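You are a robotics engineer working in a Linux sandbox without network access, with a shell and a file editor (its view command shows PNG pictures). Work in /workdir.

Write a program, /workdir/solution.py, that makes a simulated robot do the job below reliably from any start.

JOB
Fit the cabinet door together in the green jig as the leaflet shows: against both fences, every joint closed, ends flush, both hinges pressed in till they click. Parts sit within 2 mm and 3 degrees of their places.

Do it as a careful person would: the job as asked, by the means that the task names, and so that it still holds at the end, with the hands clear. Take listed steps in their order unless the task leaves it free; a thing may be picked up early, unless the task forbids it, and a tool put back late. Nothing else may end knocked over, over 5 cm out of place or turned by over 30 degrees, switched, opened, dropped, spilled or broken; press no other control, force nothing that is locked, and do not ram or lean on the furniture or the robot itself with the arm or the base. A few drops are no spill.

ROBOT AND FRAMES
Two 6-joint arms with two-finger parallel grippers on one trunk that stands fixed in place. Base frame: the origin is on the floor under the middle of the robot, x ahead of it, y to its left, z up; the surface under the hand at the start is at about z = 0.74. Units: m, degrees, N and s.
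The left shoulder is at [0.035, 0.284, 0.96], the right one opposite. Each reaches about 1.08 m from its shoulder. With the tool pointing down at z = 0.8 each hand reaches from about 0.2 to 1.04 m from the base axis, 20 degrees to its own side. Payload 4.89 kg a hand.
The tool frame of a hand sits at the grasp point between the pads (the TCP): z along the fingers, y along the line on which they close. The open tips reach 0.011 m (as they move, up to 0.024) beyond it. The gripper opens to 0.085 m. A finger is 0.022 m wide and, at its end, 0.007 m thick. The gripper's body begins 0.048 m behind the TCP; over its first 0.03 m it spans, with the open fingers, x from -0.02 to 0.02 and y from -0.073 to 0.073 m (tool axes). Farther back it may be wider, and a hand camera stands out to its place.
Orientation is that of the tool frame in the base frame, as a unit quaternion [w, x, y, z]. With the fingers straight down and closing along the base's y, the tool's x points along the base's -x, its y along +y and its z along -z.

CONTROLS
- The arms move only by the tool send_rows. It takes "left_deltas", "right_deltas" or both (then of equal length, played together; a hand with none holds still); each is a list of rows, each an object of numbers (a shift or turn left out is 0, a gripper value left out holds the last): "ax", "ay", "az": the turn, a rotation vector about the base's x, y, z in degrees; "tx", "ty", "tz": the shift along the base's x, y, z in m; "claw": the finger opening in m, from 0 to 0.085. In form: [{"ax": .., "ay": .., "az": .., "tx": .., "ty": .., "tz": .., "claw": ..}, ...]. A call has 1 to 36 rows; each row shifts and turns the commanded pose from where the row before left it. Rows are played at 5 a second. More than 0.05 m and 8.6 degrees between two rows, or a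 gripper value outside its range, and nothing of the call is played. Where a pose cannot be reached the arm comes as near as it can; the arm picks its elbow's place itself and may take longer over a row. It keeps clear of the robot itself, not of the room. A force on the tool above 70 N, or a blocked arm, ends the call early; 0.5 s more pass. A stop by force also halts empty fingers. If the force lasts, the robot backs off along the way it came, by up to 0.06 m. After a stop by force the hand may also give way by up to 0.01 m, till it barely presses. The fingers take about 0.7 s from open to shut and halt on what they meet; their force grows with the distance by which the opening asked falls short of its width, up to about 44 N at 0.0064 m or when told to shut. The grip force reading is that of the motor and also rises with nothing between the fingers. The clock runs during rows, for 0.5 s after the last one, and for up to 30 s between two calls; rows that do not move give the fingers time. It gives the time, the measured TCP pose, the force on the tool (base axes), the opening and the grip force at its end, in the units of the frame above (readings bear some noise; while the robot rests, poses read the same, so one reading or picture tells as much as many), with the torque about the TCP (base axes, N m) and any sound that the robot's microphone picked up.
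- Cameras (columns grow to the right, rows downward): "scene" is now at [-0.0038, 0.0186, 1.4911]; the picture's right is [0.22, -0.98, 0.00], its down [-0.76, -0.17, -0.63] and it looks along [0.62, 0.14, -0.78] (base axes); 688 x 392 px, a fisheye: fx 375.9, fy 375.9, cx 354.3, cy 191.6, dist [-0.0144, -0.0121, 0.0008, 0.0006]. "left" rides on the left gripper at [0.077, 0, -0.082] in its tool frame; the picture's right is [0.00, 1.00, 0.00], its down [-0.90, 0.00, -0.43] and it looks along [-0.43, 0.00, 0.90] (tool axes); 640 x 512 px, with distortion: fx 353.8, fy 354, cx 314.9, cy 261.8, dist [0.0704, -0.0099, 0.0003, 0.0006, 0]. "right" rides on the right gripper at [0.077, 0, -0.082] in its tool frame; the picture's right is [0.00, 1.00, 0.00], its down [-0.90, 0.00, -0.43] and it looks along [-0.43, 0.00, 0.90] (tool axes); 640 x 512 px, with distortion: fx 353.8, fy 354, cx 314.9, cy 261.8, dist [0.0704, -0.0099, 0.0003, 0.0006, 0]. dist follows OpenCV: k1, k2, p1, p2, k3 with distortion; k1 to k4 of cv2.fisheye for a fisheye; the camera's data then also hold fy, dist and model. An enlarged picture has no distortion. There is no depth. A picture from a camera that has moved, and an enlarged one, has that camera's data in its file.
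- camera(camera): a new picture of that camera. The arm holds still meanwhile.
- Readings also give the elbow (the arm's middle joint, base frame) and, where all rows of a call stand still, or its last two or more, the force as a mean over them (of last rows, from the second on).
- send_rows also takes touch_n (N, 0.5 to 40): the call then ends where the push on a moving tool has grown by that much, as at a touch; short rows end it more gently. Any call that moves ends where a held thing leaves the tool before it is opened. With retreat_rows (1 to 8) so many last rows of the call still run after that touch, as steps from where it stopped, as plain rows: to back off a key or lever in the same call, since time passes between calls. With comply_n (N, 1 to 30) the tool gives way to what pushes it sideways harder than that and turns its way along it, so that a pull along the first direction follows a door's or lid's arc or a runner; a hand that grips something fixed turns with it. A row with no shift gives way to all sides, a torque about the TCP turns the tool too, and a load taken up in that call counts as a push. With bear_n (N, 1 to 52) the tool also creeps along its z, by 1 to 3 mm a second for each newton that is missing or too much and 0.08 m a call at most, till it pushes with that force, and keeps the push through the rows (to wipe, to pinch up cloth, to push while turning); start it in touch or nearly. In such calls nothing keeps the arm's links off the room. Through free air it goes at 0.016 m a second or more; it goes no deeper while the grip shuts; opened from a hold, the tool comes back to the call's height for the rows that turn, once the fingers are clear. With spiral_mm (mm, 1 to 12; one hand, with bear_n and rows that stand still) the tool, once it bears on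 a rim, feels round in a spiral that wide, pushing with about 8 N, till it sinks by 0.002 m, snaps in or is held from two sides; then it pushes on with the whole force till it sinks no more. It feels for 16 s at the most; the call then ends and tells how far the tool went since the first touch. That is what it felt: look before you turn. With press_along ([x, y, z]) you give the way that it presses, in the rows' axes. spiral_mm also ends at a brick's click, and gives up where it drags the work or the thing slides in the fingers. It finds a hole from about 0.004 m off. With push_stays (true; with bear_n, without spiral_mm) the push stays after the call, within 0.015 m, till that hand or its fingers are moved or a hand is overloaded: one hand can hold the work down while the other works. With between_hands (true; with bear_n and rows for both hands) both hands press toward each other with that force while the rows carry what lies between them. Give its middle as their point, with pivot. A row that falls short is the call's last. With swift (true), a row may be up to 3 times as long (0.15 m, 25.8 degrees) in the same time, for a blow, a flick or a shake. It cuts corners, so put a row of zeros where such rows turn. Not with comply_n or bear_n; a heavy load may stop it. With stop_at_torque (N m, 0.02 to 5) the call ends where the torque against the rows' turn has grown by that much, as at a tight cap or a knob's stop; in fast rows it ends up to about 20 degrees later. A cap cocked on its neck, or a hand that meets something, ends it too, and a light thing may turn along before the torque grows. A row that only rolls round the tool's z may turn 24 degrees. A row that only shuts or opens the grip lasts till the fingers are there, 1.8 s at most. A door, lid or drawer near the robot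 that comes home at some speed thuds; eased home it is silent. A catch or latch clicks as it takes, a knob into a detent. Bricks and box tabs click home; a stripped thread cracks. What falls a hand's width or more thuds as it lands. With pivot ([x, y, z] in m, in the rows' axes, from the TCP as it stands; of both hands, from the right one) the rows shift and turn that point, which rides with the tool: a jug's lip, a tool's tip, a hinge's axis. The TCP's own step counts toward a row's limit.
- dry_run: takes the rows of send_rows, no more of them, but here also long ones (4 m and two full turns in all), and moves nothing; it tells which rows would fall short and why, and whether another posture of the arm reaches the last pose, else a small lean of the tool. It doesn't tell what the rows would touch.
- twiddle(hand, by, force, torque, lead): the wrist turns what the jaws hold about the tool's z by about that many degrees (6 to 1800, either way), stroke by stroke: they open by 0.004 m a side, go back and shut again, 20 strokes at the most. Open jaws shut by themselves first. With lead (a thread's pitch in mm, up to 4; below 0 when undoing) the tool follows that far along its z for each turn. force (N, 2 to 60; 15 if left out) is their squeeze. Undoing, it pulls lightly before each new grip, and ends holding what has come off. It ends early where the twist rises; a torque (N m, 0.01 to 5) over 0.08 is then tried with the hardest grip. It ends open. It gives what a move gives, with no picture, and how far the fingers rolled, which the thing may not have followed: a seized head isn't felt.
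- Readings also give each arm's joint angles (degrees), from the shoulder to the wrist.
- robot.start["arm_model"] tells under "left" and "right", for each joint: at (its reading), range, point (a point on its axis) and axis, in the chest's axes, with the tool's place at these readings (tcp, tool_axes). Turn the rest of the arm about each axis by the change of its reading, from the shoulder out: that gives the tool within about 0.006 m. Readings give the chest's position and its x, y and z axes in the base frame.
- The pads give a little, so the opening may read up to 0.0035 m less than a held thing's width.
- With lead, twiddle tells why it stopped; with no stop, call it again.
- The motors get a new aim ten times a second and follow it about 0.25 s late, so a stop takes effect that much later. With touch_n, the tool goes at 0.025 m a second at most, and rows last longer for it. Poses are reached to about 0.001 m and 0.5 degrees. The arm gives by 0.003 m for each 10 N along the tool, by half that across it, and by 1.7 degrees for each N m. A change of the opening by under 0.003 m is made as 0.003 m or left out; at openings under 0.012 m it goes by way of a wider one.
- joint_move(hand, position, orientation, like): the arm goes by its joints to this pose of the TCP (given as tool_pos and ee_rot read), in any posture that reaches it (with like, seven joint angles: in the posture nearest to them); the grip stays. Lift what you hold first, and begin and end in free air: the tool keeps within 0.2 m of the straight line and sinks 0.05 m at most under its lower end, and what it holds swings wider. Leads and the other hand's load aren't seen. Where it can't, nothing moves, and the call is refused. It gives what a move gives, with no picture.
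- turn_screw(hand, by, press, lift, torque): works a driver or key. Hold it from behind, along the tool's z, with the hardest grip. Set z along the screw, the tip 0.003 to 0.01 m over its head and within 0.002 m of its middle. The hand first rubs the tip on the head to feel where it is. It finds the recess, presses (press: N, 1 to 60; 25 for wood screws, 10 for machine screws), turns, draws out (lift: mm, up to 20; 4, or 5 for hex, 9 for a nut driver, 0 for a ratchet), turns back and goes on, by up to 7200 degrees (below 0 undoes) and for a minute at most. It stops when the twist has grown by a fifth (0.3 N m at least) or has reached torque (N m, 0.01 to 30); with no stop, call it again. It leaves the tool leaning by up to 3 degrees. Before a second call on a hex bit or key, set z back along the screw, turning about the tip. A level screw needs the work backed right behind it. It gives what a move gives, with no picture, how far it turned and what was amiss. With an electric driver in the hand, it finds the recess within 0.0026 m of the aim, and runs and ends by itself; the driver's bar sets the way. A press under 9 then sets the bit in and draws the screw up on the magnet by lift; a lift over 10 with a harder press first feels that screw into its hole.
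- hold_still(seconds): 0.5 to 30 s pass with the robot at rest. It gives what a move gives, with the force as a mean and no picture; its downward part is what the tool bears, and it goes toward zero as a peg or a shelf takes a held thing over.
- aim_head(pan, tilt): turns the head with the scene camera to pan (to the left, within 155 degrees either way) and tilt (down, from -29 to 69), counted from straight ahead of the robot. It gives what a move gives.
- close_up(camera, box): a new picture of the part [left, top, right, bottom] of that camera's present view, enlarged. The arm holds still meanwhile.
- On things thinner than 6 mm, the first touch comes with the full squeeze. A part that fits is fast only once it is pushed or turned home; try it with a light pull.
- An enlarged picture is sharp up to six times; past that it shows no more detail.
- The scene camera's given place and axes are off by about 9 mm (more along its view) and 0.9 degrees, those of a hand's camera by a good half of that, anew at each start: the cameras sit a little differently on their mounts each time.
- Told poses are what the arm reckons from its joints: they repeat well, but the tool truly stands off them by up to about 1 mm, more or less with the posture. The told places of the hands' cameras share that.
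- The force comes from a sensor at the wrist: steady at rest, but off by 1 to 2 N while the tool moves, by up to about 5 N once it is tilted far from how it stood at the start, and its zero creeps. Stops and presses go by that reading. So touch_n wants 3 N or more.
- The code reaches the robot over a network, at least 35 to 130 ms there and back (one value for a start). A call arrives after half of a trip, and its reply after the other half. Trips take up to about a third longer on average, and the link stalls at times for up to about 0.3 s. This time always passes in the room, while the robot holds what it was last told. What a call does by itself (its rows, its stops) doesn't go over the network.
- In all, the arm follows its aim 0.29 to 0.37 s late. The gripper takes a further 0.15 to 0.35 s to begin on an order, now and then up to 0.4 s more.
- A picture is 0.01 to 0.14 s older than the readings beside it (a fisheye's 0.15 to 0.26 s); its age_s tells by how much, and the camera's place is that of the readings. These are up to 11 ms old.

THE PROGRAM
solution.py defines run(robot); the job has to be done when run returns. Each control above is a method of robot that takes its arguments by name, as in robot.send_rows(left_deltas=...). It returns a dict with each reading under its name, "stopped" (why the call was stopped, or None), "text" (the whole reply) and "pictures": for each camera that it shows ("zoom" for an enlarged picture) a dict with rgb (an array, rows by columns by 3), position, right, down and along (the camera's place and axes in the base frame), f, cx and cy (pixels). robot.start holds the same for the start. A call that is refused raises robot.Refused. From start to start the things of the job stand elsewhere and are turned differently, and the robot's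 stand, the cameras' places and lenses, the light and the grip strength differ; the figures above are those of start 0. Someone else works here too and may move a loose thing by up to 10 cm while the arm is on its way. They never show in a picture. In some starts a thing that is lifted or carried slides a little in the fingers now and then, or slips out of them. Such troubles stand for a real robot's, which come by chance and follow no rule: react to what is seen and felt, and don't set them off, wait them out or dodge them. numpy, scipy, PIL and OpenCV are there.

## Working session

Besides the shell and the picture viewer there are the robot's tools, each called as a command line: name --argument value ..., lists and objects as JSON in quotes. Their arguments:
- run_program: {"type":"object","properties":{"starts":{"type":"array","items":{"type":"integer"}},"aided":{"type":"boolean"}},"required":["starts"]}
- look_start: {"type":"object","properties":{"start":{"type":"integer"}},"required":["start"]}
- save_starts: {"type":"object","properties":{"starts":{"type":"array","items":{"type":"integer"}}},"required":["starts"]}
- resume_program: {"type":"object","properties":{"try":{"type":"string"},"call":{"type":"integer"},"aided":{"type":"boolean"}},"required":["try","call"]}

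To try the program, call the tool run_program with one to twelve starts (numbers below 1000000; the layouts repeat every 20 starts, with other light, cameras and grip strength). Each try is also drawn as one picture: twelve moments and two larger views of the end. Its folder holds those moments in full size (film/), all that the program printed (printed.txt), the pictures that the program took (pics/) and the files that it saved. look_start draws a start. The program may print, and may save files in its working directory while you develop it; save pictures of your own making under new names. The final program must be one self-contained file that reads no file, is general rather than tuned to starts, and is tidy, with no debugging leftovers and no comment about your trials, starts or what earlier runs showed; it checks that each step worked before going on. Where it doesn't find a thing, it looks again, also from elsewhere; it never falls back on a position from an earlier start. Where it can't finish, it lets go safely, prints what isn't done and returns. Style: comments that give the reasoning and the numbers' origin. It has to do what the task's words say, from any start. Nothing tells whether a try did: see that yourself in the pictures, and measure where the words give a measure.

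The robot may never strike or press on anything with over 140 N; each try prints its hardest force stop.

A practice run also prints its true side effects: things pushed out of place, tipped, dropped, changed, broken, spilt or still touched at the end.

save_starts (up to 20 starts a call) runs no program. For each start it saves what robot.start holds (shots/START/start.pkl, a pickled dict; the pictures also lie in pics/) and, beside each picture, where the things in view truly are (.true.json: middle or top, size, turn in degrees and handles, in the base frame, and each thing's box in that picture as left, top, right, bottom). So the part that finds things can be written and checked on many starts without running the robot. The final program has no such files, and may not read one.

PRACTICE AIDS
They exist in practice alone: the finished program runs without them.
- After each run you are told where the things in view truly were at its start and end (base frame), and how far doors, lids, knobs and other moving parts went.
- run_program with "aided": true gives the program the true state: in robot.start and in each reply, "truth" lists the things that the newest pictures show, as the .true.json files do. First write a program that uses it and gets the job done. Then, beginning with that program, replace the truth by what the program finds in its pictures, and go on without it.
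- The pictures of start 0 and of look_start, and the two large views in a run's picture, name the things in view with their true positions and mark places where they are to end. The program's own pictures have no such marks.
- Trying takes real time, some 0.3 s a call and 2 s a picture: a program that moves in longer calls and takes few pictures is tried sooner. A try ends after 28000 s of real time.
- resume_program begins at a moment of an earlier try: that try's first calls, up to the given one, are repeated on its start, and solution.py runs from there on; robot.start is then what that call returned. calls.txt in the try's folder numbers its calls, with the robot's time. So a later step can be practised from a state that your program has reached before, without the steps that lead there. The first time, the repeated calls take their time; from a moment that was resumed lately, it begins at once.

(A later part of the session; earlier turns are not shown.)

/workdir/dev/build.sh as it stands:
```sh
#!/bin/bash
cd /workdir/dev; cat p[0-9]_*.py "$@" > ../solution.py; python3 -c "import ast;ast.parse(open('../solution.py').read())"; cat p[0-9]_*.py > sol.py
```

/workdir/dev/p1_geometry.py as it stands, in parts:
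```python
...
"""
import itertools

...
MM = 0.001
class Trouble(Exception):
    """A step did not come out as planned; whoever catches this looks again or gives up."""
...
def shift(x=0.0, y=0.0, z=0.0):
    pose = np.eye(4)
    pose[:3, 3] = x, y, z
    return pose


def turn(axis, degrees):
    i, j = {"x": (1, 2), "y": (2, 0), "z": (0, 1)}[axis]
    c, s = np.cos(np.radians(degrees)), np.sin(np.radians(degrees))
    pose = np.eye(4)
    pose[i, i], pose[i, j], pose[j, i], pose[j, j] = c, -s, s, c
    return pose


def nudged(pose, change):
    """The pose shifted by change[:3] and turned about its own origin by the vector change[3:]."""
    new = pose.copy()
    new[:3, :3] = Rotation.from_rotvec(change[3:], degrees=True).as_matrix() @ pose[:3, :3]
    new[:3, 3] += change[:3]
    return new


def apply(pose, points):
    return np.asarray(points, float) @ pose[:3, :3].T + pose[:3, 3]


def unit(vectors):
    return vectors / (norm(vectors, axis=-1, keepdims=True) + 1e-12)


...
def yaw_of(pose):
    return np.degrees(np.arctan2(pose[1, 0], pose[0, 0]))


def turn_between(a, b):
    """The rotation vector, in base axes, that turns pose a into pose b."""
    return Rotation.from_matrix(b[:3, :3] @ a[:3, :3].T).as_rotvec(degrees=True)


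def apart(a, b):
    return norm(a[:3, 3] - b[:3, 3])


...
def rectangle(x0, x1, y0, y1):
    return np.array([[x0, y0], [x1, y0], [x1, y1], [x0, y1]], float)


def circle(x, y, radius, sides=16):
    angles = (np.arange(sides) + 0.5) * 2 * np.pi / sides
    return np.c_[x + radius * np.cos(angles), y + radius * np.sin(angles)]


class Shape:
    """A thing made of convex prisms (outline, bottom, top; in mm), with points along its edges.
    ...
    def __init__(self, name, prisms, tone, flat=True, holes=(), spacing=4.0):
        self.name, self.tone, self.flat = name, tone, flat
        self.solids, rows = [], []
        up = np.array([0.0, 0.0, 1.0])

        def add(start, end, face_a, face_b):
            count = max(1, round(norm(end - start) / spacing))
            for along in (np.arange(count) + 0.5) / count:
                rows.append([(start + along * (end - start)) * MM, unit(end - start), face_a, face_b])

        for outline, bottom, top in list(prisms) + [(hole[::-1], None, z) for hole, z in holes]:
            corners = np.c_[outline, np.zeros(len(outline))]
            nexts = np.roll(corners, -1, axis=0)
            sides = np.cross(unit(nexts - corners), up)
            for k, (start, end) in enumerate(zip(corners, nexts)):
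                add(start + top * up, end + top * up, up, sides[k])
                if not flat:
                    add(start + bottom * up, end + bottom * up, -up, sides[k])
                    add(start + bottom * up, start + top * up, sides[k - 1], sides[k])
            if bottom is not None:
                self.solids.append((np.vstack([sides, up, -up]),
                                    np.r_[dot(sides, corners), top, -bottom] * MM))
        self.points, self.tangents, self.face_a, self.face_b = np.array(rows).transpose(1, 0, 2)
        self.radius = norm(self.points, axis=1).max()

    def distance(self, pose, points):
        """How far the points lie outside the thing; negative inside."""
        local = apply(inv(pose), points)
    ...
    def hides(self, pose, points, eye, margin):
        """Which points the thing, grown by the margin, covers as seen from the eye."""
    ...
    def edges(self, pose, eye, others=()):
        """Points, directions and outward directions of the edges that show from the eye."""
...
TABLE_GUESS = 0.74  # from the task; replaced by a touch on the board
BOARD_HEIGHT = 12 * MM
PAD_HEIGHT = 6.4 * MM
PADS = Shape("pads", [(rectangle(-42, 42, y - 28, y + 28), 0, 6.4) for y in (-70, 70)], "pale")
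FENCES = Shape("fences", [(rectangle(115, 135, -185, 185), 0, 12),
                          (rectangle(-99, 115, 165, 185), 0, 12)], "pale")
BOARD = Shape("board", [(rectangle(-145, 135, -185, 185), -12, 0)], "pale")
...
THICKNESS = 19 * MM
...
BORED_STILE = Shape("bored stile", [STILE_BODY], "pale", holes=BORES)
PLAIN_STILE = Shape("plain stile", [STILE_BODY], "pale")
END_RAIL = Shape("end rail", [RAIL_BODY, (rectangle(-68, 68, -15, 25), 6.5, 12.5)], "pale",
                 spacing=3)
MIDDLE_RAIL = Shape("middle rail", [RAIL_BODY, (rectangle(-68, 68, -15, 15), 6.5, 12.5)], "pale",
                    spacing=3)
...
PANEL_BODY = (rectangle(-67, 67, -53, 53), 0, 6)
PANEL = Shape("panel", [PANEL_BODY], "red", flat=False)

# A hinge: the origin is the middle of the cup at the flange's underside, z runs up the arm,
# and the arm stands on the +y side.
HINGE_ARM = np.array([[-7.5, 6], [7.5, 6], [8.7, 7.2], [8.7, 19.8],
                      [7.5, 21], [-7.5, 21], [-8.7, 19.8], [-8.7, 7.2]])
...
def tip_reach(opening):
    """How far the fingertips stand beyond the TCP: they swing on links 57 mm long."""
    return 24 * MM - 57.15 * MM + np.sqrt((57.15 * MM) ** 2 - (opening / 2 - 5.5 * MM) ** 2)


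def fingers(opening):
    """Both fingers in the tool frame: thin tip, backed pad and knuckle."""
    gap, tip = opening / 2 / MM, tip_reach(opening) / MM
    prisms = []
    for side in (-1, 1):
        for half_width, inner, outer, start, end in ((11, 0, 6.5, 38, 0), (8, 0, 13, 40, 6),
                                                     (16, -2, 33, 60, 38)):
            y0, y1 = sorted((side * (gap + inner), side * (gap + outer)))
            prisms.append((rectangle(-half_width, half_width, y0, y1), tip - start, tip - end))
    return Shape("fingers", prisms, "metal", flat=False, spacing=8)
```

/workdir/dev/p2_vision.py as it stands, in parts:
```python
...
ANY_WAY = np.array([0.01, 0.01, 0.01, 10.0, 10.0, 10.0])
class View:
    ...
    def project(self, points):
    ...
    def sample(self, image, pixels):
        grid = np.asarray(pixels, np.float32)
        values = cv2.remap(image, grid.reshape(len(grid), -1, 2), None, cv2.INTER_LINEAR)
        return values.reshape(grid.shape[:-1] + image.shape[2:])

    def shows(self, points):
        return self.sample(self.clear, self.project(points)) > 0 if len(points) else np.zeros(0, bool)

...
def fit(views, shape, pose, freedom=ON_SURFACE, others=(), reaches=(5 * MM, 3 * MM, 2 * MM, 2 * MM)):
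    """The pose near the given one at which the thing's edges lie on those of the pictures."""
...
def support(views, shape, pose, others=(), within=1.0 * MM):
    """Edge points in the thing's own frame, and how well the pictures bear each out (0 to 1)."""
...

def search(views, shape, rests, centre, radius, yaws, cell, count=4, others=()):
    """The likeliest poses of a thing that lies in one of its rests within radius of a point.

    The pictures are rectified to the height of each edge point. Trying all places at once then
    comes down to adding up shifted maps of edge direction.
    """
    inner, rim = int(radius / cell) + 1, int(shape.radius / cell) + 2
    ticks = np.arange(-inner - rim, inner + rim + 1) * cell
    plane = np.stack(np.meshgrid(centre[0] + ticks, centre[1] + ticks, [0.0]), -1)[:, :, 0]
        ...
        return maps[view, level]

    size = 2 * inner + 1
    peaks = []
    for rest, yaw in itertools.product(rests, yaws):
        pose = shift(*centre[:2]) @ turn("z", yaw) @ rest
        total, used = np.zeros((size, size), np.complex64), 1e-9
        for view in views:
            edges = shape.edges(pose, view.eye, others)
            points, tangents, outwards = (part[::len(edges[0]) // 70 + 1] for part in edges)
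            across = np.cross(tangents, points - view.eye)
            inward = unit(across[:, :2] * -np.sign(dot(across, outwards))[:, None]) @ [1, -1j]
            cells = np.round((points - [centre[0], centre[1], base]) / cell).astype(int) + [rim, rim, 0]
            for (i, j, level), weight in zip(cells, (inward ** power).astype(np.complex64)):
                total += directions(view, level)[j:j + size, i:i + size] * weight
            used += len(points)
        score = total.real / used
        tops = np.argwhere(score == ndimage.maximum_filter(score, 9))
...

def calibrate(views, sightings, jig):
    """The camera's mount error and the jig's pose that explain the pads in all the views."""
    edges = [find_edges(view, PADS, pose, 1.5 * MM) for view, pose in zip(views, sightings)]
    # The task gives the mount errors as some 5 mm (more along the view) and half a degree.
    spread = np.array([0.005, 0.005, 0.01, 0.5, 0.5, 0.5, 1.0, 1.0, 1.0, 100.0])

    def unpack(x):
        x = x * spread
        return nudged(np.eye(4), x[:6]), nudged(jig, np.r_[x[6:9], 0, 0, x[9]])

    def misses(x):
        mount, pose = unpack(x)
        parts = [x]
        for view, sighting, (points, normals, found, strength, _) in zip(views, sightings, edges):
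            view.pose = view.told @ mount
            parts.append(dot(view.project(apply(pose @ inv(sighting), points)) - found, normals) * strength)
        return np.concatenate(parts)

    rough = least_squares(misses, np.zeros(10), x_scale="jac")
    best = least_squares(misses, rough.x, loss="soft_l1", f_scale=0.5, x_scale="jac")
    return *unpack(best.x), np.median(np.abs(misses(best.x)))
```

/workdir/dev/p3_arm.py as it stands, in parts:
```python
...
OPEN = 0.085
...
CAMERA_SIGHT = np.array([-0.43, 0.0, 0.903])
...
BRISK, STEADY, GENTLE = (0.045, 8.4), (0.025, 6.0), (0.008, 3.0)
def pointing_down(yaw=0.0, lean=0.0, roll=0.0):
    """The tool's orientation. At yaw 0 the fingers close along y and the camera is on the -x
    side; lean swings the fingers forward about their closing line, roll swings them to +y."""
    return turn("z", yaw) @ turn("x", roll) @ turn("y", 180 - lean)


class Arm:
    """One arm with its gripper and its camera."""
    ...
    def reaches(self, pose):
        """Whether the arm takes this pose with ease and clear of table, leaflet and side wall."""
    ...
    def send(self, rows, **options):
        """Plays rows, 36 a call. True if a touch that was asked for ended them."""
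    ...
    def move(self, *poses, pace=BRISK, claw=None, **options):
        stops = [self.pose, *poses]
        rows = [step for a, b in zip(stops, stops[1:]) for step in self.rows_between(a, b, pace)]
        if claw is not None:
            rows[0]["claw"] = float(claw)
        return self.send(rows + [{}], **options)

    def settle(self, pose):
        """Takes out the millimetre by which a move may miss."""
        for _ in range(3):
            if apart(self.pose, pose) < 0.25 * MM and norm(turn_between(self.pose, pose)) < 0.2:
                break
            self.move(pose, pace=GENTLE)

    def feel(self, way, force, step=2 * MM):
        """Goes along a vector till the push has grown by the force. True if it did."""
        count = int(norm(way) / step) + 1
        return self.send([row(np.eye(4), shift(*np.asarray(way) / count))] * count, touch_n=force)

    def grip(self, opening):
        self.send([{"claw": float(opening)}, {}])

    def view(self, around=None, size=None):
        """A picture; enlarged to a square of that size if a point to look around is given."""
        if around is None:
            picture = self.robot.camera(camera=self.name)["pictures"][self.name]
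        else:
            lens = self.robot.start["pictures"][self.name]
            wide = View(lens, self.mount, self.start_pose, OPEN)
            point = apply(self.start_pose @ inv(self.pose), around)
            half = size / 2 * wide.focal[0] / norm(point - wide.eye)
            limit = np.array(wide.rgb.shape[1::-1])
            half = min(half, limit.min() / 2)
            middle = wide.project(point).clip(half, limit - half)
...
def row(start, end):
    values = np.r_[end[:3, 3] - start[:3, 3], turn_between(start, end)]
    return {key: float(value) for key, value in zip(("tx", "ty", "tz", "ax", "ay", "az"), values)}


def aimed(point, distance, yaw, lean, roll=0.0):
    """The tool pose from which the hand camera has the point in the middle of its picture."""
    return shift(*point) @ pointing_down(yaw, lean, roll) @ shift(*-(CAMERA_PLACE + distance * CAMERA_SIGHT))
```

```bash
cd /workdir/dev && python3 - <<'E'
s=open('p1_geometry.py').read()
s=s.replace('''        self.radius = norm(self.points, axis=1).max()
''','''        self.radius = norm(self.points, axis=1).max()
        self.size = np.ptp(self.points, axis=0)
        self.middle = self.points.min(0) + self.size / 2
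''')
s=s.replace('''PANEL = Shape("panel", [PANEL_BODY], "red", flat=False)
''','''PANEL = Shape("panel", [PANEL_BODY], "red", flat=False)
IN_RACK = shift(z=61 * MM) @ turn("x", 90)
RACK = Shape("rack", [(rectangle(-50, 50, -60, 60), 0, 34)], "pale")
HOLDER = Shape("hinge holder", [(rectangle(-95, 95, -26, 26), 0, 22)], "pale")
''')
s=s.replace('''    return Shape("fingers", prisms, "metal", flat=False, spacing=8)
''','''    return Shape("fingers", prisms, "metal", flat=False, spacing=8)


# The rest of the hand in the tool frame: linkage, body, camera and the box opposite to it.
PALM = Shape("palm", [(rectangle(-20, 20, -73, 73), -92, -52), (circle(0, 0, 42), -200, -92),
                      (rectangle(38, 100, -18, 18), -120, -80), (rectangle(-57, -30, -18, 18), -122, -80)],
             "metal", flat=False, spacing=20)
''')
s=s.replace('def fingers(opening):','@functools.lru_cache(maxsize=None)\ndef fingers(opening):').replace('import itertools','import functools\nimport itertools')
open('p1_geometry.py','w').write(s)

s=open('p2_vision.py').read()
s=s.replace('''def search(views''','''def belief(views, shape, pose, others=()):
    """The support averaged side by side, so that a long thing's short ends count in full."""
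    places, marks = support(views, shape, pose, others)
    places = (places - shape.middle) / shape.size.clip(0.04)
    sides = np.c_[places, -places].argmax(1)
    means = [marks[sides == side].mean() for side in range(6) if (sides == side).sum() >= 5]
    return np.sum(means) / max(len(means), 2)


def search(views''')
s=s.replace('''def calibrate(''','''def detect(views, shape, rests, centre, radius, yaws, others=(), count=6, cell=3 * MM):
    """Fitted poses with their beliefs, the best first, and no two of them in one spot."""
    poses = [fit(views, shape, pose, others=others)
             for pose in search(views, shape, rests, centre, radius, yaws, cell, count)]
    found = []
    for mark, pose in sorted(((belief(views, shape, pose, others), pose) for pose in poses),
                             key=lambda pair: -pair[0]):
        middle = apply(pose, shape.middle)
        if all((np.abs(apply(inv(other), middle) - shape.middle) > shape.size.clip(0.06) / 2).any()
               for _, other in found):
            found.append((mark, pose))
    return found


def paleness(view, points):
    return view.sample(view.rgb.astype(np.float32), view.project(points)).min(-1)


def rail_grooves(view, pose):
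    """Whether the -y and the +y side of a rail is grooved; None if the picture cannot tell.

    Beside a groove the tenon is cut back, so the ground shows there in place of pale wood.
    """
    grooved = []
    for side in (-1, 1):
        shares = []
        for end in (-1, 1):
            patch = np.array([[end * x, side * y, 12.5] for x in (64, 65, 66) for y in (19, 20.5, 22)]) * MM
            points = apply(pose, patch)
            beyond = points + 0.03 * unit(points - view.eye)
            if view.shows(points).all() and not MIDDLE_RAIL.hides(pose, beyond, view.eye, 0.5 * MM).any():
                tenon = paleness(view, apply(pose, patch * [1, 0.4, 1])).mean()
                ground = paleness(view, apply(pose, patch + [end * 8 * MM, 0, 0])).mean()
                if tenon > 1.3 * ground:
                    shares.append((paleness(view, points).mean() - ground) / (tenon - ground))
        if not shares or 0.4 < np.mean(shares) < 0.6:
            return None
        grooved.append(np.mean(shares) < 0.5)
    return grooved


def banding(view, pose, side):
    """How strongly a stile's long face is striped: a groove shows as bands, a plain face is even."""
    points = apply(pose, np.array([[[x, side * 28, z] for z in np.arange(3.5, 16)]
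                                   for x in range(-60, 61, 4)]) * MM)
    seen = view.shows(points.reshape(-1, 3)).reshape(points.shape[:2]).all(1)
    if seen.sum() < 8:
        raise Trouble("the stile's edge is not in view")
    profile = np.median(np.log(paleness(view, points[seen]) + 10), axis=0)
    return np.abs(np.diff(profile, 2)).sum()


def find_green_board(picture):
    """The jig's pose, to a few centimetres, from a picture of the head camera; or None."""
    rgb = cv2.GaussianBlur(picture["rgb"].astype(np.float32), (0, 0), 1.5) + 5
    green = (rgb[..., 1] > 1.25 * rgb[..., 0]) & (rgb[..., 1] > 0.98 * rgb[..., 2])
    labels, count = ndimage.label(ndimage.binary_opening(green, iterations=2))
    lens = np.array([[picture["f"], 0, picture["cx"]], [0, picture["fy"], picture["cy"]], [0, 0, 1]])
    eye, height = np.array(picture["position"]), TABLE_GUESS + BOARD_HEIGHT
    for label in range(1, count + 1):
        pixels = np.argwhere(labels == label)[:, None, ::-1].astype(float)
        rays = cv2.fisheye.undistortPoints(pixels.copy(), lens, np.array(picture["dist"], float))[:, 0]
        rays = np.c_[rays, np.ones(len(rays))] @ [picture["right"], picture["down"], picture["along"]]
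        places = eye + rays * (height - eye[2]) / rays[:, 2:]
        middle, size, angle = cv2.minAreaRect(places[:, :2].astype(np.float32))
        # Inside its fences the board measures 0.26 by 0.35 m, and its middle is 15 and 10 mm
        # off the jig's origin.
        if np.allclose(sorted(size), (0.26, 0.35), atol=0.05):
            return shift(*middle, height) @ turn("z", (angle + 45) % 90 - 45) @ shift(15 * MM, 10 * MM)
    return None


def calibrate(''')
s=s.replace("count=4, others=()):","count):").replace("edges = shape.edges(pose, view.eye, others)\n","edges = shape.edges(pose, view.eye)\n")
open('p2_vision.py','w').write(s)

s=open('p3_arm.py').read()
a=s.index('    def settle(');b=s.index('    def feel(')
s=s[:a]+'''    def settle(self, pose):
        """Takes out the millimetre by which a move may miss. The controller ignores steps that
        small, so the correction goes by way of a point 3 mm higher."""
        for _ in range(2):
            if apart(self.pose, pose) < 0.45 * MM and norm(turn_between(self.pose, pose)) < 0.35:
                break
            detour = shift(z=3 * MM) @ pose
            self.send([row(self.pose, detour), row(detour, pose), {}])

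    def raised(self, pose, height):
        """The pose lifted to at least that height, and drawn in as far as the reach demands."""
        pose = shift(z=max(0.0, height - pose[2, 3])) @ pose
        inward = unit((self.base - pose[:3, 3])[:2])
        options = [shift(*inward * distance) @ pose for distance in np.arange(0, 0.09, 0.01)]
        return next((option for option in options if self.reaches(option)), pose)

    def travel(self, pose, height, **options):
        """Up to that height, across, and down to the pose."""
        stops = [self.raised(self.pose, height), self.raised(pose, height)]
        if apart(stops[0], self.pose) < 5 * MM:
            stops.pop(0)
        if apart(stops[-1], pose) < 5 * MM:
            stops.pop()
        self.move(*stops, pose, **options)

'''+s[b:]
s+='''def at_tips(point, opening, yaw=0.0, lean=0.0, roll=0.0):
    """The tool pose that has the fingertips astride the point, their lowest corners level with it."""
    corner = 11 * MM * abs(np.sin(np.radians(lean)))
    return shift(*point) @ shift(z=corner) @ pointing_down(yaw, lean, roll) @ shift(z=-tip_reach(opening))


def clearance(tool, opening, obstacles):
    """How near the hand comes to any of the obstacles (pairs of shape and pose)."""
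    points = apply(tool, np.vstack([fingers(opening).points, PALM.points]))
    return min((shape.distance(pose, points).min() for shape, pose in obstacles), default=1.0)


'''
open('p3_arm.py','w').write(s)
E
cat > p4_bench.py <<'E'
# ---------------------------------------------------------------------------------------------
# The bench: both arms, the jig, and what is known to lie where
# ---------------------------------------------------------------------------------------------

class Bench:
    def __init__(self, robot):
        self.robot = robot
        readings = dict(robot.start)
        self.left, self.right = Arm(robot, "left", readings), Arm(robot, "right", readings)
        self.working = None
        self.fitted = []  # shapes in the jig, with their poses in the jig's frame
        self.loose = {}  # things seen lying about, by kind, as pairs of shape and pose

    def table(self, arm):
        return arm.jig[2, 3] - BOARD_HEIGHT

    def safe_height(self, arm):
        """A TCP height at which the fingers pass over racked panels and standing hinges (114 mm)."""
        return self.table(arm) + 0.16

    def built(self, arm):
        return [(shape, arm.jig @ pose) for shape, pose in self.fitted]

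    def obstacles(self, arm, besides=None):
        """All that the hand has to keep off, besides the thing at the given pose."""
        lying = [(shape, pose) for things in self.loose.values() for shape, pose in things
                 if besides is None or apart(pose, besides) > 0.025]
        return [(BOARD, arm.jig), (FENCES, arm.jig)] + self.built(arm) + lying

    def nearest_arm(self, point):
        return min((self.left, self.right), key=lambda arm: norm(arm.base - point))

    def park(self, arm):
        home = shift(0.5, arm.jig[1, 3] + arm.side * 0.4, self.table(arm) + 0.26) @ pointing_down()
        arm.travel(home, self.safe_height(arm))

    def use(self, arm):
        """Only one arm works at a time; the other waits out of its way and out of its pictures."""
        if arm is not self.working:
            self.park(self.left if arm is self.right else self.right)
            self.working = arm

    def look(self, arm, point, distance, sight=(0, 0, -1), size=None, yaw=None):
        """A picture of the point along a line of sight as near to the given one as the arm
        reaches, with the hand turned as little as need be (or to about the given yaw)."""
        self.use(arm)
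        heading = arm.pose if yaw is None else pointing_down(yaw)
        weight = 0.1 if yaw is None else 0.5

        def cost(pose):
            askew = np.arccos(np.clip(pose[:3, :3] @ CAMERA_SIGHT @ unit(np.array(sight)), -1, 1))
            return askew + weight * np.arccos(np.clip(pose[:3, 1] @ heading[:3, 1], -1, 1))

        poses = [aimed(point, distance, *angles) for angles in itertools.product(
            range(-180, 180, 15), range(-25, 40, 10), (-20, 0, 20))]
        for pose in sorted(poses, key=cost):
            if pose[2, 3] > self.safe_height(arm) - 0.01 and arm.reaches(pose):
                arm.travel(pose, self.safe_height(arm) - 0.01)
                if arm.opening < 0.08:
                    arm.grip(OPEN)
                return arm.view() if size is None else arm.view(point, size)
        raise Trouble("no viewpoint within reach")

    def overviews(self, spots, distance):
        """Pictures from high above: first of the given spots (in the jig's frame), where the
        thing is likely to be, then of the whole bench top."""
        everywhere = [(x, y) for y in (0.0, -0.25, 0.25, -0.48, 0.48) for x in (-0.08, 0.13)]
        for x, y in list(spots) + everywhere:
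            point = apply(self.left.jig, [x, y, 0])
            arm = self.nearest_arm(point)
            yield arm, point, self.look(arm, point, distance, yaw=0)

    def find_jig(self):
        """Finds the jig, and calibrates each hand's camera on its pads."""
        jig = None
        for pan, tilt in ((4, 45), (-15, 50), (25, 50), (4, 30)):
            self.robot.aim_head(pan=pan, tilt=tilt)
            jig = find_green_board(self.robot.camera(camera="scene")["pictures"]["scene"])
            if jig is not None:
                break
            for arm in (self.left, self.right):
                arm.move(shift(0.45, arm.side * 0.45, TABLE_GUESS + 0.3) @ pointing_down())
        if jig is None:
            raise Trouble("the green jig is nowhere to be seen")
        self.left.jig = self.right.jig = jig
        for arm in (self.right, self.left):
            self.calibrate_arm(arm, self.right.jig)

    def calibrate_arm(self, arm, jig):
        # Turning the hand separates the mount's sideways error from the jig's place; slanting
        # it and changing the distance does the same along the line of sight.
        views, sightings = [], []
        for distance, yaw, (x, y) in ((0.36, -15, (0.1, 0)), (0.27, 60, (0.3, 0.2)), (0.27, -15, (0.8, -0.2)),
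                                      (0.27, -105, (-0.1, -0.4)), (0.3, -60, (0, 0)), (0.3, 30, (0.4, 0))):
            view = self.look(arm, jig[:3, 3], distance, (x, arm.side * y, -1), yaw=arm.side * yaw)
            pose = search([view], PADS, [shift(z=jig[2, 3])], jig[:3, 3], 0.07,
                          yaw_of(jig) + np.arange(-9, 10, 3), 3 * MM, 1)[0]
            pose = fit([view], PADS, fit([view], PADS, pose, ANY_WAY, reaches=(8 * MM, 6 * MM)), ANY_WAY)
            if belief([view], PADS, pose) > 0.7:
                views.append(view)
                sightings.append(pose)
            if len(views) == 4:
                break
        else:
            raise Trouble("the jig's pads do not show clearly")
        arm.mount, arm.jig, miss = calibrate(views, sightings, jig)
        if miss > 0.6:
            raise Trouble("the hand camera's pictures do not agree with each other")
        # Heights matter to half a millimetre, which only a touch gives.
        point = apply(arm.jig, [0, arm.side * 0.07, PAD_HEIGHT + 8 * MM])
        arm.travel(at_tips(point, 0.0, -30 * arm.side), self.safe_height(arm), claw=0.0)
        if not arm.feel([0, 0, -14 * MM], 3):
            raise Trouble("the jig's pad is not where it was seen")
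        arm.jig[2, 3] = arm.pose[2, 3] - tip_reach(0.0) - PAD_HEIGHT
        arm.move(shift(z=0.04) @ arm.pose)

    def let_go(self, arm, opening):
        """Opens just enough, so that the fingers touch nothing beside, and draws them straight back."""
        arm.grip(opening)
        arm.move(arm.raised(arm.pose, arm.pose[2, 3] + 0.03), pace=STEADY)


E
cat > p5_wood.py <<'E'
# ---------------------------------------------------------------------------------------------
# Stiles and rails
# ---------------------------------------------------------------------------------------------

class FrameMember:
    """One stile or rail: `place` is its pose in the jig's frame, and `landing` the offset from
    there at which it can be lowered with the fingers clear of fences, pads and tongues."""

    # Fingertip heights over the part's underside. Carrying, only the thin tips reach below a
    # fence's top (12 mm); sliding, they pass over fences and panels (12.4 mm).
    CARRY_TIPS, SLIDE_TIPS = 6.5 * MM, 14.5 * MM

    def __init__(self, bench, name, shape, place, landing, to_fence):
        self.bench, self.name, self.shape, self.place, self.to_fence = bench, name, shape, place, to_fence
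        self.landing = shift(*np.array(landing) * MM) @ place
        self.is_stile = shape in (BORED_STILE, PLAIN_STILE)
        self.family = PLAIN_STILE if self.is_stile else MIDDLE_RAIL
        self.width = shape.size[1]
        self.expected = None  # where it was last put, groove side and all

    def advance(self):
        """Looks at the part and takes the next step with it. True once it sits in its place."""
        arm, pose = self.locate()
        miss = (inv(arm.jig) @ pose - self.place)[:3, 3]
        askew = norm(turn_between(arm.jig @ self.place, pose))
        LOG(self.name, arm.name, 'miss', miss * 1e3, round(askew, 2))
        if np.abs(miss[:2]).max() < 1.0 * MM and askew < 1.0:
            self.bench.fitted.append((self.shape, self.place))
            return True
        slack = (self.landing - self.place)[:2, 3] - 12 * MM
        if (miss[:2] > slack).all() and (miss[:2] < 5 * MM).all() and abs(miss[2]) < 3 * MM and askew < 8:
            self.slide_home(arm, pose)
        else:
            self.carry(arm, pose)
        return False

    # Finding it

    def locate(self):
        bench = self.bench
        if self.expected is not None:
            arm = bench.nearest_arm(self.expected[:3, 3])
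            pose = self.confirm(arm, self.close_look(arm, self.expected), self.expected)
            if pose is not None:
                return arm, pose
        spots = [(0.02, 0.3)] if self.is_stile else [(-0.07, -0.36), (0.13, -0.33)]
        if self.expected is not None:
            spots.insert(0, (inv(bench.left.jig) @ self.expected)[:2, 3])
        self.expected = None
        for arm, point, view in bench.overviews(spots, 0.42):
            yaws = range(0, 180, 2 if self.is_stile else 5)
            found = [pose for mark, pose in detect([view], self.family, self.rests(arm), point, 0.22, yaws,
                                                   bench.built(arm), count=14) if mark > 0.5]
            bench.loose[self.family] = [(self.family, pose) for pose in found]
            for rough in sorted(found, key=lambda pose: self.identify(view, pose) is None):
                pose = self.inspect(arm, rough)
                if pose is not None:
                    return arm, pose
        raise Trouble(f"the {self.name} is nowhere to be seen")

    def rests(self, arm):
        return [shift(z=self.bench.table(arm)), shift(z=arm.jig[2, 3])]

    def close_look(self, arm, pose):
        top = apply(pose, [0, 0, THICKNESS])
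        if self.is_stile:
            # Seen from this high, both ends show past the fingers however the hand is turned.
            return self.bench.look(arm, top, 0.34)
        return self.bench.look(arm, top, 0.26, size=0.2)

    def confirm(self, arm, view, pose):
        """The part's exact pose if it still lies about there, else None."""
        built = self.bench.built(arm)
        guesses = [pose] + search([view], self.shape, [shift(*-pose[:2, 3]) @ pose], pose[:3, 3], 0.02,
                                  np.arange(-6, 7, 2), 2 * MM, 1)
        poses = [fit([view], self.shape, guess, others=built) for guess in guesses]
        marks = [belief([view], self.shape, fitted, built) for fitted in poses]
        LOG('  confirm', np.array(marks))
        return poses[int(np.argmax(marks))] if max(marks) > 0.6 else None

    def identify(self, view, pose):
        """The pose with the groove on its -y side if this is the kind of part wanted, else None."""
        poses = [pose, pose @ turn("z", 180)]
        if self.is_stile:
            marks = []
            for option in poses:
                places, strengths = support([view], BORED_STILE, option)
                rims = strengths[(np.abs(places[:, :2]) < [0.15, 0.026]).all(1)]
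                marks.append(rims.mean() if len(rims) else 0.0)
            LOG('  bores', np.array(marks))
            return poses[int(np.argmax(marks))] if (max(marks) > 0.5) == (self.shape is BORED_STILE) else None
        grooved = rail_grooves(view, pose)
        LOG('  grooves', grooved)
        if grooved is None or sum(grooved) != (2 if self.shape is MIDDLE_RAIL else 1):
            return None
        return poses[0] if grooved[0] else poses[1]

    def inspect(self, arm, rough):
        view = self.close_look(arm, rough)
        built = self.bench.built(arm)
        mark, pose = detect([view], self.family, self.rests(arm), rough[:3, 3], 0.025,
                            yaw_of(rough) + np.arange(-6, 7, 2), built, count=2)[0]
        LOG('  inspect', pose[:3, 3] * 1e3, round(yaw_of(pose), 1), round(mark, 2))
        pose = self.identify(view, pose) if mark > 0.6 else None
        if pose is not None and self.shape is PLAIN_STILE:
            # From above both edges of this stile look alike, so each is looked at from its side.
            bands = [banding(self.bench.look(arm, apply(pose, [0, side * 0.028, 0.01]), 0.29,
                                             -side * 0.8 * pose[:3, 1] - [0, 0, 1], size=0.14), pose, side)
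                     for side in (-1, 1)]
            LOG('  bands', np.array(bands))
            if max(bands) < 1.8 * min(bands):
                return None
            pose = pose if bands[0] > bands[1] else pose @ turn("z", 180)
        return pose

    # Moving it

    def grasps(self, tips):
        """Grasps across the part in its own frame, the most upright and central ones first."""
        alongs = (0, -0.02, 0.02, -0.04, 0.04) if self.is_stile else (0, -0.015, 0.015, -0.03, 0.03)
        options = itertools.product(alongs, (0, 180), range(-40, 41, 10), (0, -6, 6, -12, 12))
        for along, yaw, lean, roll in sorted(options, key=lambda o: 700 * abs(o[0]) + abs(o[2]) + 5 * abs(o[3])):
            cost = 700 * abs(along) + abs(lean) + 5 * abs(roll)
            yield cost, at_tips([along, 0, tips], self.width - 2 * MM, yaw, lean, roll)

    def workable(self, arm, tool, opening, obstacles, margin):
        return (arm.reaches(tool) and arm.reaches(shift(z=0.035) @ tool)
                and clearance(tool, opening, obstacles) > margin)

    def plan_carry(self, arm, pose):
        """A grasp and a destination for it: the landing spot, or, where this arm cannot get the
        part there, the free strip along the jig's front, which both arms reach."""
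        bench = self.bench
        around, at_jig = bench.obstacles(arm, pose), [(FENCES, arm.jig)] + bench.built(arm)
        landings = [self.landing] + [self.landing @ turn("z", 180)] * (self.shape is MIDDLE_RAIL)
        relays = [shift(-0.112, -0.012) @ turn("z", yaw) for yaw in (yaw_of(self.place) if self.is_stile else 90,
                                                                    -90, 90)]
        for margin, limit, goals in ((2 * MM, 30, landings), (2 * MM, 30, relays), (2 * MM, 200, landings),
                                     (2 * MM, 200, relays), (-1.0, 200, landings + relays)):
            if goals is relays and apart(arm.jig @ relays[0], pose) < 0.02:
                continue
            for cost, grasp in self.grasps(self.CARRY_TIPS):
                if cost <= limit and self.workable(arm, pose @ grasp, self.width + 10 * MM, around, margin):
                    for goal in goals:
                        if self.workable(arm, arm.jig @ goal @ grasp, self.width + 4 * MM, at_jig, 0.0):
                            LOG('  plan', cost, margin, goals is relays)
                            return grasp, arm.jig @ goal
        raise Trouble(f"the {self.name} lies out of reach")

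    def carry(self, arm, pose):
        bench = self.bench
        grasp, goal = self.plan_carry(arm, pose)
        self.expected = pose
        arm.travel(shift(z=0.035) @ pose @ grasp, bench.safe_height(arm), claw=self.width + 10 * MM)
        # A last look from between the fingers: someone may have moved it meanwhile.
        view = arm.view()
        seen = fit([view], self.shape, pose, others=bench.built(arm))
        LOG('  last look', (seen - pose)[:3, 3] * 1e3, round(belief([view], self.shape, seen, bench.built(arm)), 2))
        if belief([view], self.shape, seen, bench.built(arm)) < 0.6:
            raise Trouble(f"the {self.name} is no longer where it was")
        self.take(arm, seen @ grasp, squeeze=8 * MM)
        grasp = inv(seen) @ arm.pose
        height = bench.safe_height(arm) + (-0.02 if self.is_stile else 0.01)
        arm.travel(shift(z=0.025) @ goal @ grasp, height, pace=STEADY)
        view = arm.view()
        held = fit([view], self.shape, arm.pose @ inv(grasp), ANY_WAY * 0.5)
        LOG('  in hand', (inv(arm.pose @ inv(grasp)) @ held)[:3, 3] * 1e3, turn_between(arm.pose @ inv(grasp), held), round(belief([view], self.shape, held), 2), arm.opening)
        arm.settle(shift(z=0.025) @ goal @ grasp)
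        arm.feel([0, 0, -0.031], 4, step=3 * MM)
        LOG('  down', (arm.pose - goal @ grasp)[:3, 3] * 1e3)
        self.expected = goal
        bench.let_go(arm, self.width + 4 * MM)

    def take(self, arm, tool, squeeze):
        if arm.move(tool, pace=GENTLE, touch_n=6):
            raise Trouble(f"something is in the way of the fingers at the {self.name}")
        arm.settle(tool)
        arm.grip(self.width - squeeze)
        LOG('  took', arm.opening, arm.force, (arm.pose - tool)[:3, 3] * 1e3)
        # The pads give by less than half of the squeeze; empty fingers go all the way.
        if not -0.6 * squeeze < arm.opening - self.width < 3 * MM:
            raise Trouble(f"the fingers missed the {self.name}")

    def slide_home(self, arm, pose):
        """Holds the part by its top lip and slides it sideways, then towards the long fence."""
        bench = self.bench
        goal = arm.jig @ self.place
        at_jig = [(FENCES, arm.jig)] + [thing for thing in bench.built(arm) if thing[0] is not PANEL]
        alongs = (0.07, -0.07) if self.shape is PLAIN_STILE else (0, 0.03, -0.03, 0.07, -0.07)[:5 if self.is_stile else 3]
        grasps = [at_tips([along, 0, self.SLIDE_TIPS], self.width - MM, yaw, lean)
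                  for lean in (0, 10, -10, 20, -20) for along in alongs for yaw in (0, 180)]
        grasp = next((grasp for grasp in grasps if arm.reaches(pose @ grasp)
                      and self.workable(arm, goal @ grasp, self.width + 8 * MM, at_jig, 0.0)), None)
        if grasp is None:
            raise Trouble(f"the {self.name}'s place is out of reach")
        self.expected = pose
        arm.travel(shift(z=0.012) @ pose @ grasp, bench.safe_height(arm), claw=self.width + 8 * MM)
        self.take(arm, pose @ grasp, squeeze=4 * MM)
        # Aiming a millimetre too low presses the part flat on the board with some 2 N.
        arm.send([{"tz": -1.2 * MM}])
        ahead, left = arm.jig[:3, 0], arm.jig[:3, 1]

        def lacking(direction):
            return ((goal @ grasp)[:3, 3] - arm.pose[:3, 3]) @ direction

        arm.send([{"az": float(turn_between(arm.pose, goal @ grasp)[2])}])
        arm.feel(left * (lacking(left) + 4 * MM * self.to_fence), 5)
        LOG('  sideways', round(lacking(left) * 1e3, 1), arm.force)
        if lacking(left) > 2 * MM:
            self.expected = shift(*-left * lacking(left) - ahead * lacking(ahead)) @ goal
            raise Trouble(f"the {self.name} caught on its way sideways")
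        arm.feel(ahead * (lacking(ahead) + 5 * MM), 12, step=4 * MM)
        LOG('  ahead', round(lacking(ahead) * 1e3, 1), round(lacking(left) * 1e3, 1), arm.force, arm.readings['text'].count('sound'))
        self.expected = shift(*-left * lacking(left) - ahead * lacking(ahead)) @ goal
        bench.let_go(arm, self.width + 8 * MM)


E
cat > p6_panel.py <<'E'
# ---------------------------------------------------------------------------------------------
# Panels
# ---------------------------------------------------------------------------------------------

class Panel:
    """One panel. It is wider than the jaws open, so it is taken by its faces, stood on its
    lower edge beside its pad, let down on one finger, and then slid under the fingertips."""

    # Its edges go 8 and 9 mm into the grooves; lying 14 mm short, it is clear of them and its
    # middle is still well over the pad.
    LANDING = shift(-14 * MM, -14 * MM)
    BITE = 22 * MM  # how far the fingers reach over the top edge
    SLANT = 35  # the hand's lean from upright: steep enough for the edge to slide down the pad

    def __init__(self, bench, name, y):
        self.bench, self.name = bench, name
        self.place = shift(0, y, PAD_HEIGHT)
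        self.expected = None

    def advance(self):
        bench = self.bench
        if self.expected is None:
            self.fetch(*self.find_in_rack())
            return False
        arm = bench.nearest_arm(self.expected[:3, 3])
        view = bench.look(arm, self.expected[:3, 3], 0.26, size=0.22)
        built = bench.built(arm)
        mark, pose = detect([view], PANEL, [shift(z=arm.jig[2, 3] + PAD_HEIGHT)], self.expected[:3, 3], 0.03,
                            yaw_of(arm.jig) + np.arange(-15, 16, 3), built, count=3)[0]
        second = fit([view], PANEL, self.expected, others=built)
        if belief([view], PANEL, second, built) > mark:
            mark, pose = belief([view], PANEL, second, built), second
        miss = (inv(arm.jig) @ pose - self.place)[:3, 3]
        askew = turn_between(arm.jig @ self.place, pose)[2]
        LOG(self.name, arm.name, 'miss', miss * 1e3, round(askew, 2), round(mark, 2))
        if np.abs(miss[:2]).max() < 0.8 * MM and abs(askew) < 0.6:
            bench.fitted.append((PANEL, self.place))
            return True
        self.slide_home(arm, pose)
        return False

    def find_in_rack(self):
        """The nearer of the panels that stand in the rack."""
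        bench = self.bench
        for arm, point, view in bench.overviews([(0.12, -0.32)], 0.42):
            rest = [shift(z=bench.table(arm)) @ IN_RACK]
            mark, rough = detect([view], PANEL, rest, point, 0.18, range(0, 180, 4))[0]
            LOG('  rack rough', round(mark, 2))
            if mark < 0.35:
                continue
            views = [view, bench.look(arm, rough[:3, 3], 0.3, (0.5, 0, -1), size=0.3)]
            found = detect(views, PANEL, rest, rough[:3, 3], 0.09, yaw_of(rough) + np.arange(-8, 9, 2), count=10)
            LOG('  rack', [(round(m, 2), apply(p, [0, 0, .003]) * 1e3) for m, p in found])
            poses = [pose for mark, pose in found if mark > 0.42][:2]
            if poses:
                poses.sort(key=lambda pose: norm(pose[:3, 3] - arm.base))
                bench.loose[PANEL] = [(PANEL, pose) for pose in poses[1:]]
                if len(poses) == 2:
                    middle = (poses[0] + poses[1])[:2, 3] / 2
                    bench.loose[RACK] = [(RACK, shift(*middle, bench.table(arm)) @ turn("z", yaw_of(poses[0])))]
                return arm, poses[0]
        raise Trouble("no panel is to be seen in the rack")

    def fetch(self, arm, pose):
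        bench = self.bench
        landing = arm.jig @ self.LANDING @ self.place
        # The frame in which it is let down: the origin is where its lower edge meets the board.
        foot = landing @ shift(0, 52 * MM, -PAD_HEIGHT)
        length = 106 * MM - self.BITE
        leaning = foot @ pointing_down(0, 0, self.SLANT) @ shift(0, 3 * MM, -length - tip_reach(6 * MM))
        bite = apply(pose, [0, 53 * MM - self.BITE, 3 * MM])
        tools = [at_tips(bite, 6 * MM, yaw_of(pose) + flip) for flip in (0, 180)]
        tools = [tool for tool in tools if arm.reaches(shift(z=0.03) @ tool)]
        if not tools:
            raise Trouble("the panel stands out of reach")
        tool = min(tools, key=lambda tool: norm(turn_between(tool, leaning)))
        arm.travel(shift(z=0.035) @ tool, bench.safe_height(arm), claw=0.03)
        if arm.move(tool, pace=GENTLE, touch_n=5):
            raise Trouble("something is in the way of the fingers at the panel")
        arm.settle(tool)
        arm.grip(0.0)
        LOG('  took', arm.opening, arm.force)
        if arm.opening < 1.5 * MM:
            raise Trouble("the fingers missed the panel")
        arm.move(shift(z=0.032) @ arm.pose, pace=GENTLE)
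        arm.travel(shift(z=0.03) @ leaning, bench.safe_height(arm) + 0.08, pace=STEADY)
        arm.view()
        arm.feel([0, 0, -0.04], 3, step=3 * MM)
        LOG('  down', (arm.pose - leaning)[:3, 3] * 1e3, arm.opening, arm.force)
        self.expected = landing
        self.let_down(arm, foot)

    def let_down(self, arm, foot):
        """Opens, and lowers the finger under the panel along the arc of the panel's top edge,
        drawing it out so that the edge leaves the fingertip just as the panel lies flat."""
        opening, slant = 0.04, np.radians(self.SLANT)
        along_finger = np.array([0, np.sin(slant), -np.cos(slant)])
        arm.grip(0.02)
        stops = []
        for angle, overlap in ((44, 16), (35, 15), (26, 13), (18, 11), (11, 8), (7, 5), (3.6, 0)):
            edge = 106 * MM * np.array([0, -np.cos(np.radians(angle)), np.sin(np.radians(angle))])
            stops.append(foot @ shift(*edge + overlap * MM * along_finger) @ pointing_down(0, 0, self.SLANT)
                         @ shift(0, opening / 2, -tip_reach(opening)))
        stops.append(shift(*foot[:3, 1] * -0.01) @ stops[-1])
        arm.move(*stops, pace=GENTLE, claw=opening)
        arm.move(shift(z=0.04) @ stops[-1], pace=STEADY)

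    def slide_home(self, arm, pose):
        """Presses on the panel with both fingertips, which grip it better than its pad does,
        and takes it to its place: it has 2 mm of play each way, so no stop marks that."""
        opening = 0.05
        goal = arm.jig @ self.place
        grasps = [at_tips([0, 0, 6 * MM], opening, yaw) for yaw in (-90 * arm.side, 90 * arm.side)]
        grasp = next((grasp for grasp in grasps if arm.reaches(pose @ grasp) and arm.reaches(goal @ grasp)), None)
        if grasp is None:
            raise Trouble(f"the {self.name}'s place is out of reach")
        above = shift(z=6 * MM) @ pose @ grasp
        arm.travel(above, self.bench.safe_height(arm), claw=opening)
        arm.settle(above)
        arm.feel([0, 0, -12 * MM], 3)
        LOG('  touch', (arm.pose - pose @ grasp)[:3, 3] * 1e3)
        arm.send([{"tz": -2 * MM}])
        grasp = inv(pose) @ arm.pose
        squared = nudged(pose, np.r_[0, 0, 0, turn_between(pose, goal)])
        arm.move(squared @ grasp, goal @ grasp, pace=(3 * MM, 1.5))
        LOG('  dragged', (arm.pose - goal @ grasp)[:3, 3] * 1e3, arm.force)
        self.expected = goal
        arm.move(shift(z=0.03) @ arm.pose, pace=STEADY)


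E
cat > d_run.py <<'E'
import pickle,time
np.set_printoptions(precision=2,suppress=True,linewidth=170)
STATE={}
def LOG(*a):
    with open('log.txt','a') as f: print(f"[{STATE['r'].n} {STATE['r'].clock:.0f}s]",*a,file=f)
class Spy:
    def __init__(s,r): s.r=r; s.n=0; s.clock=0; s.start=r.start; s.Refused=r.Refused; s.truth=None
    def __getattr__(s,k):
        f=getattr(s.r,k)
        def g(**kw):
            o=f(**kw); s.n+=1; s.clock=o.get('clock',s.clock)
            if o.get('stopped') and 'as was asked' not in o['stopped']: LOG('STOPPED',o['stopped'])
            for key in o:
                if key not in s.start and 'mean force' not in key and 'joints allow' not in key: LOG('KEY',key,o[key])
            if o.get('truth') and o.get('pictures'): s.truth=o['truth']
            return o
        return g
_view=Arm.view
def view(self,*a,**k):
    v=_view(self,*a,**k); r=STATE['r']
    STATE.setdefault('views',[]).append(dict(n=r.n,hand=self.name,mount=self.mount,tool=self.pose,opening=self.opening,jig=self.jig,truth=r.truth))
    pickle.dump(STATE['views'],open('views.pkl','wb'))
    return v
Arm.view=view
def run(robot):
    robot=STATE['r']=Spy(robot); t0=time.time()
    bench=Bench(robot); bench.find_jig()
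    for a in (bench.left,bench.right): LOG(a.name,a.jig[:3,3]*1e3,round(yaw_of(a.jig),2),a.mount[:3,3]*1e3)
    steps=[FrameMember(bench,'bored stile',BORED_STILE,shift(.087)@turn('z',-90),(-12.5,-12),True),
      FrameMember(bench,'first end rail',END_RAIL,shift(0,.14),(-30,-12.5),True),
      Panel(bench,'first panel',.07),
      FrameMember(bench,'middle rail',MIDDLE_RAIL,shift(),(-86,-12.5),False),
      Panel(bench,'second panel',-.07),
      FrameMember(bench,'second end rail',END_RAIL,shift(0,-.14)@turn('z',180),(-86,-13),False),
      FrameMember(bench,'plain stile',PLAIN_STILE,shift(-.087)@turn('z',90),(-24,-12),True)]
    try:
      for st in steps:
        for k in range(6):
            if st.advance(): break
        else: print('gave up',st.name); break
    except Trouble as e: LOG('TROUBLE',e); print(e)
    else: bench.look(bench.left,bench.left.jig[:3,3],.34,yaw=0)
    print(time.time()-t0)
E
./build.sh d_run.py
```

```text
(no output)
```

run_program --starts '[1]' --aided true

```text
start 1: the program ran to its end; ended at 99 s after 55 calls; force stops 0; side effects: door stile hinged is still touched; picture: runs/009_start1/film.png
truly, at the start (base frame, m): bored stile middle [0.723, 0.341, 0.749], turned 0.0 degrees; plain stile middle [0.742, 0.44, 0.749], turned 3.0 degrees; end rail middle [0.667, -0.258, 0.749], turned -85.0 degrees; middle rail middle [0.639, -0.156, 0.749], turned -77.0 degrees; end rail middle [0.63, -0.348, 0.749], turned 98.0 degrees; door panel middle [0.809, -0.261, 0.801], turned 0.0 degrees; door panel middle [0.866, -0.221, 0.801], turned 0.0 degrees; press-in hinge middle [0.609, 0.588, 0.749], turned 150.0 degrees; press-in hinge middle [0.786, 0.638, 0.749], turned 143.0 degrees; hinge holder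 middle [0.725, 0.526, 0.751], turned 2.0 degrees; panel holder middle [0.837, -0.241, 0.757], turned -55.0 degrees
truly, at the end (base frame, m): bored stile middle [0.799, 0.091, 0.761], turned -90.0 degrees; plain stile middle [0.742, 0.44, 0.749], turned 3.0 degrees; end rail middle [0.667, -0.258, 0.749], turned -85.0 degrees; middle rail middle [0.639, -0.156, 0.749], turned -77.0 degrees; end rail middle [0.63, -0.348, 0.749], turned 98.0 degrees; door panel middle [0.809, -0.261, 0.801], turned 0.0 degrees; door panel middle [0.866, -0.221, 0.801], turned 0.0 degrees; press-in hinge middle [0.609, 0.588, 0.749], turned 150.0 degrees; leaflet middle [1.077, 0.182, 0.873], turned -90.0 degrees; panel holder middle [0.837, -0.241, 0.757], turned -55.0 degrees
the bored stile caught on its way sideways
106.45406246185303
```

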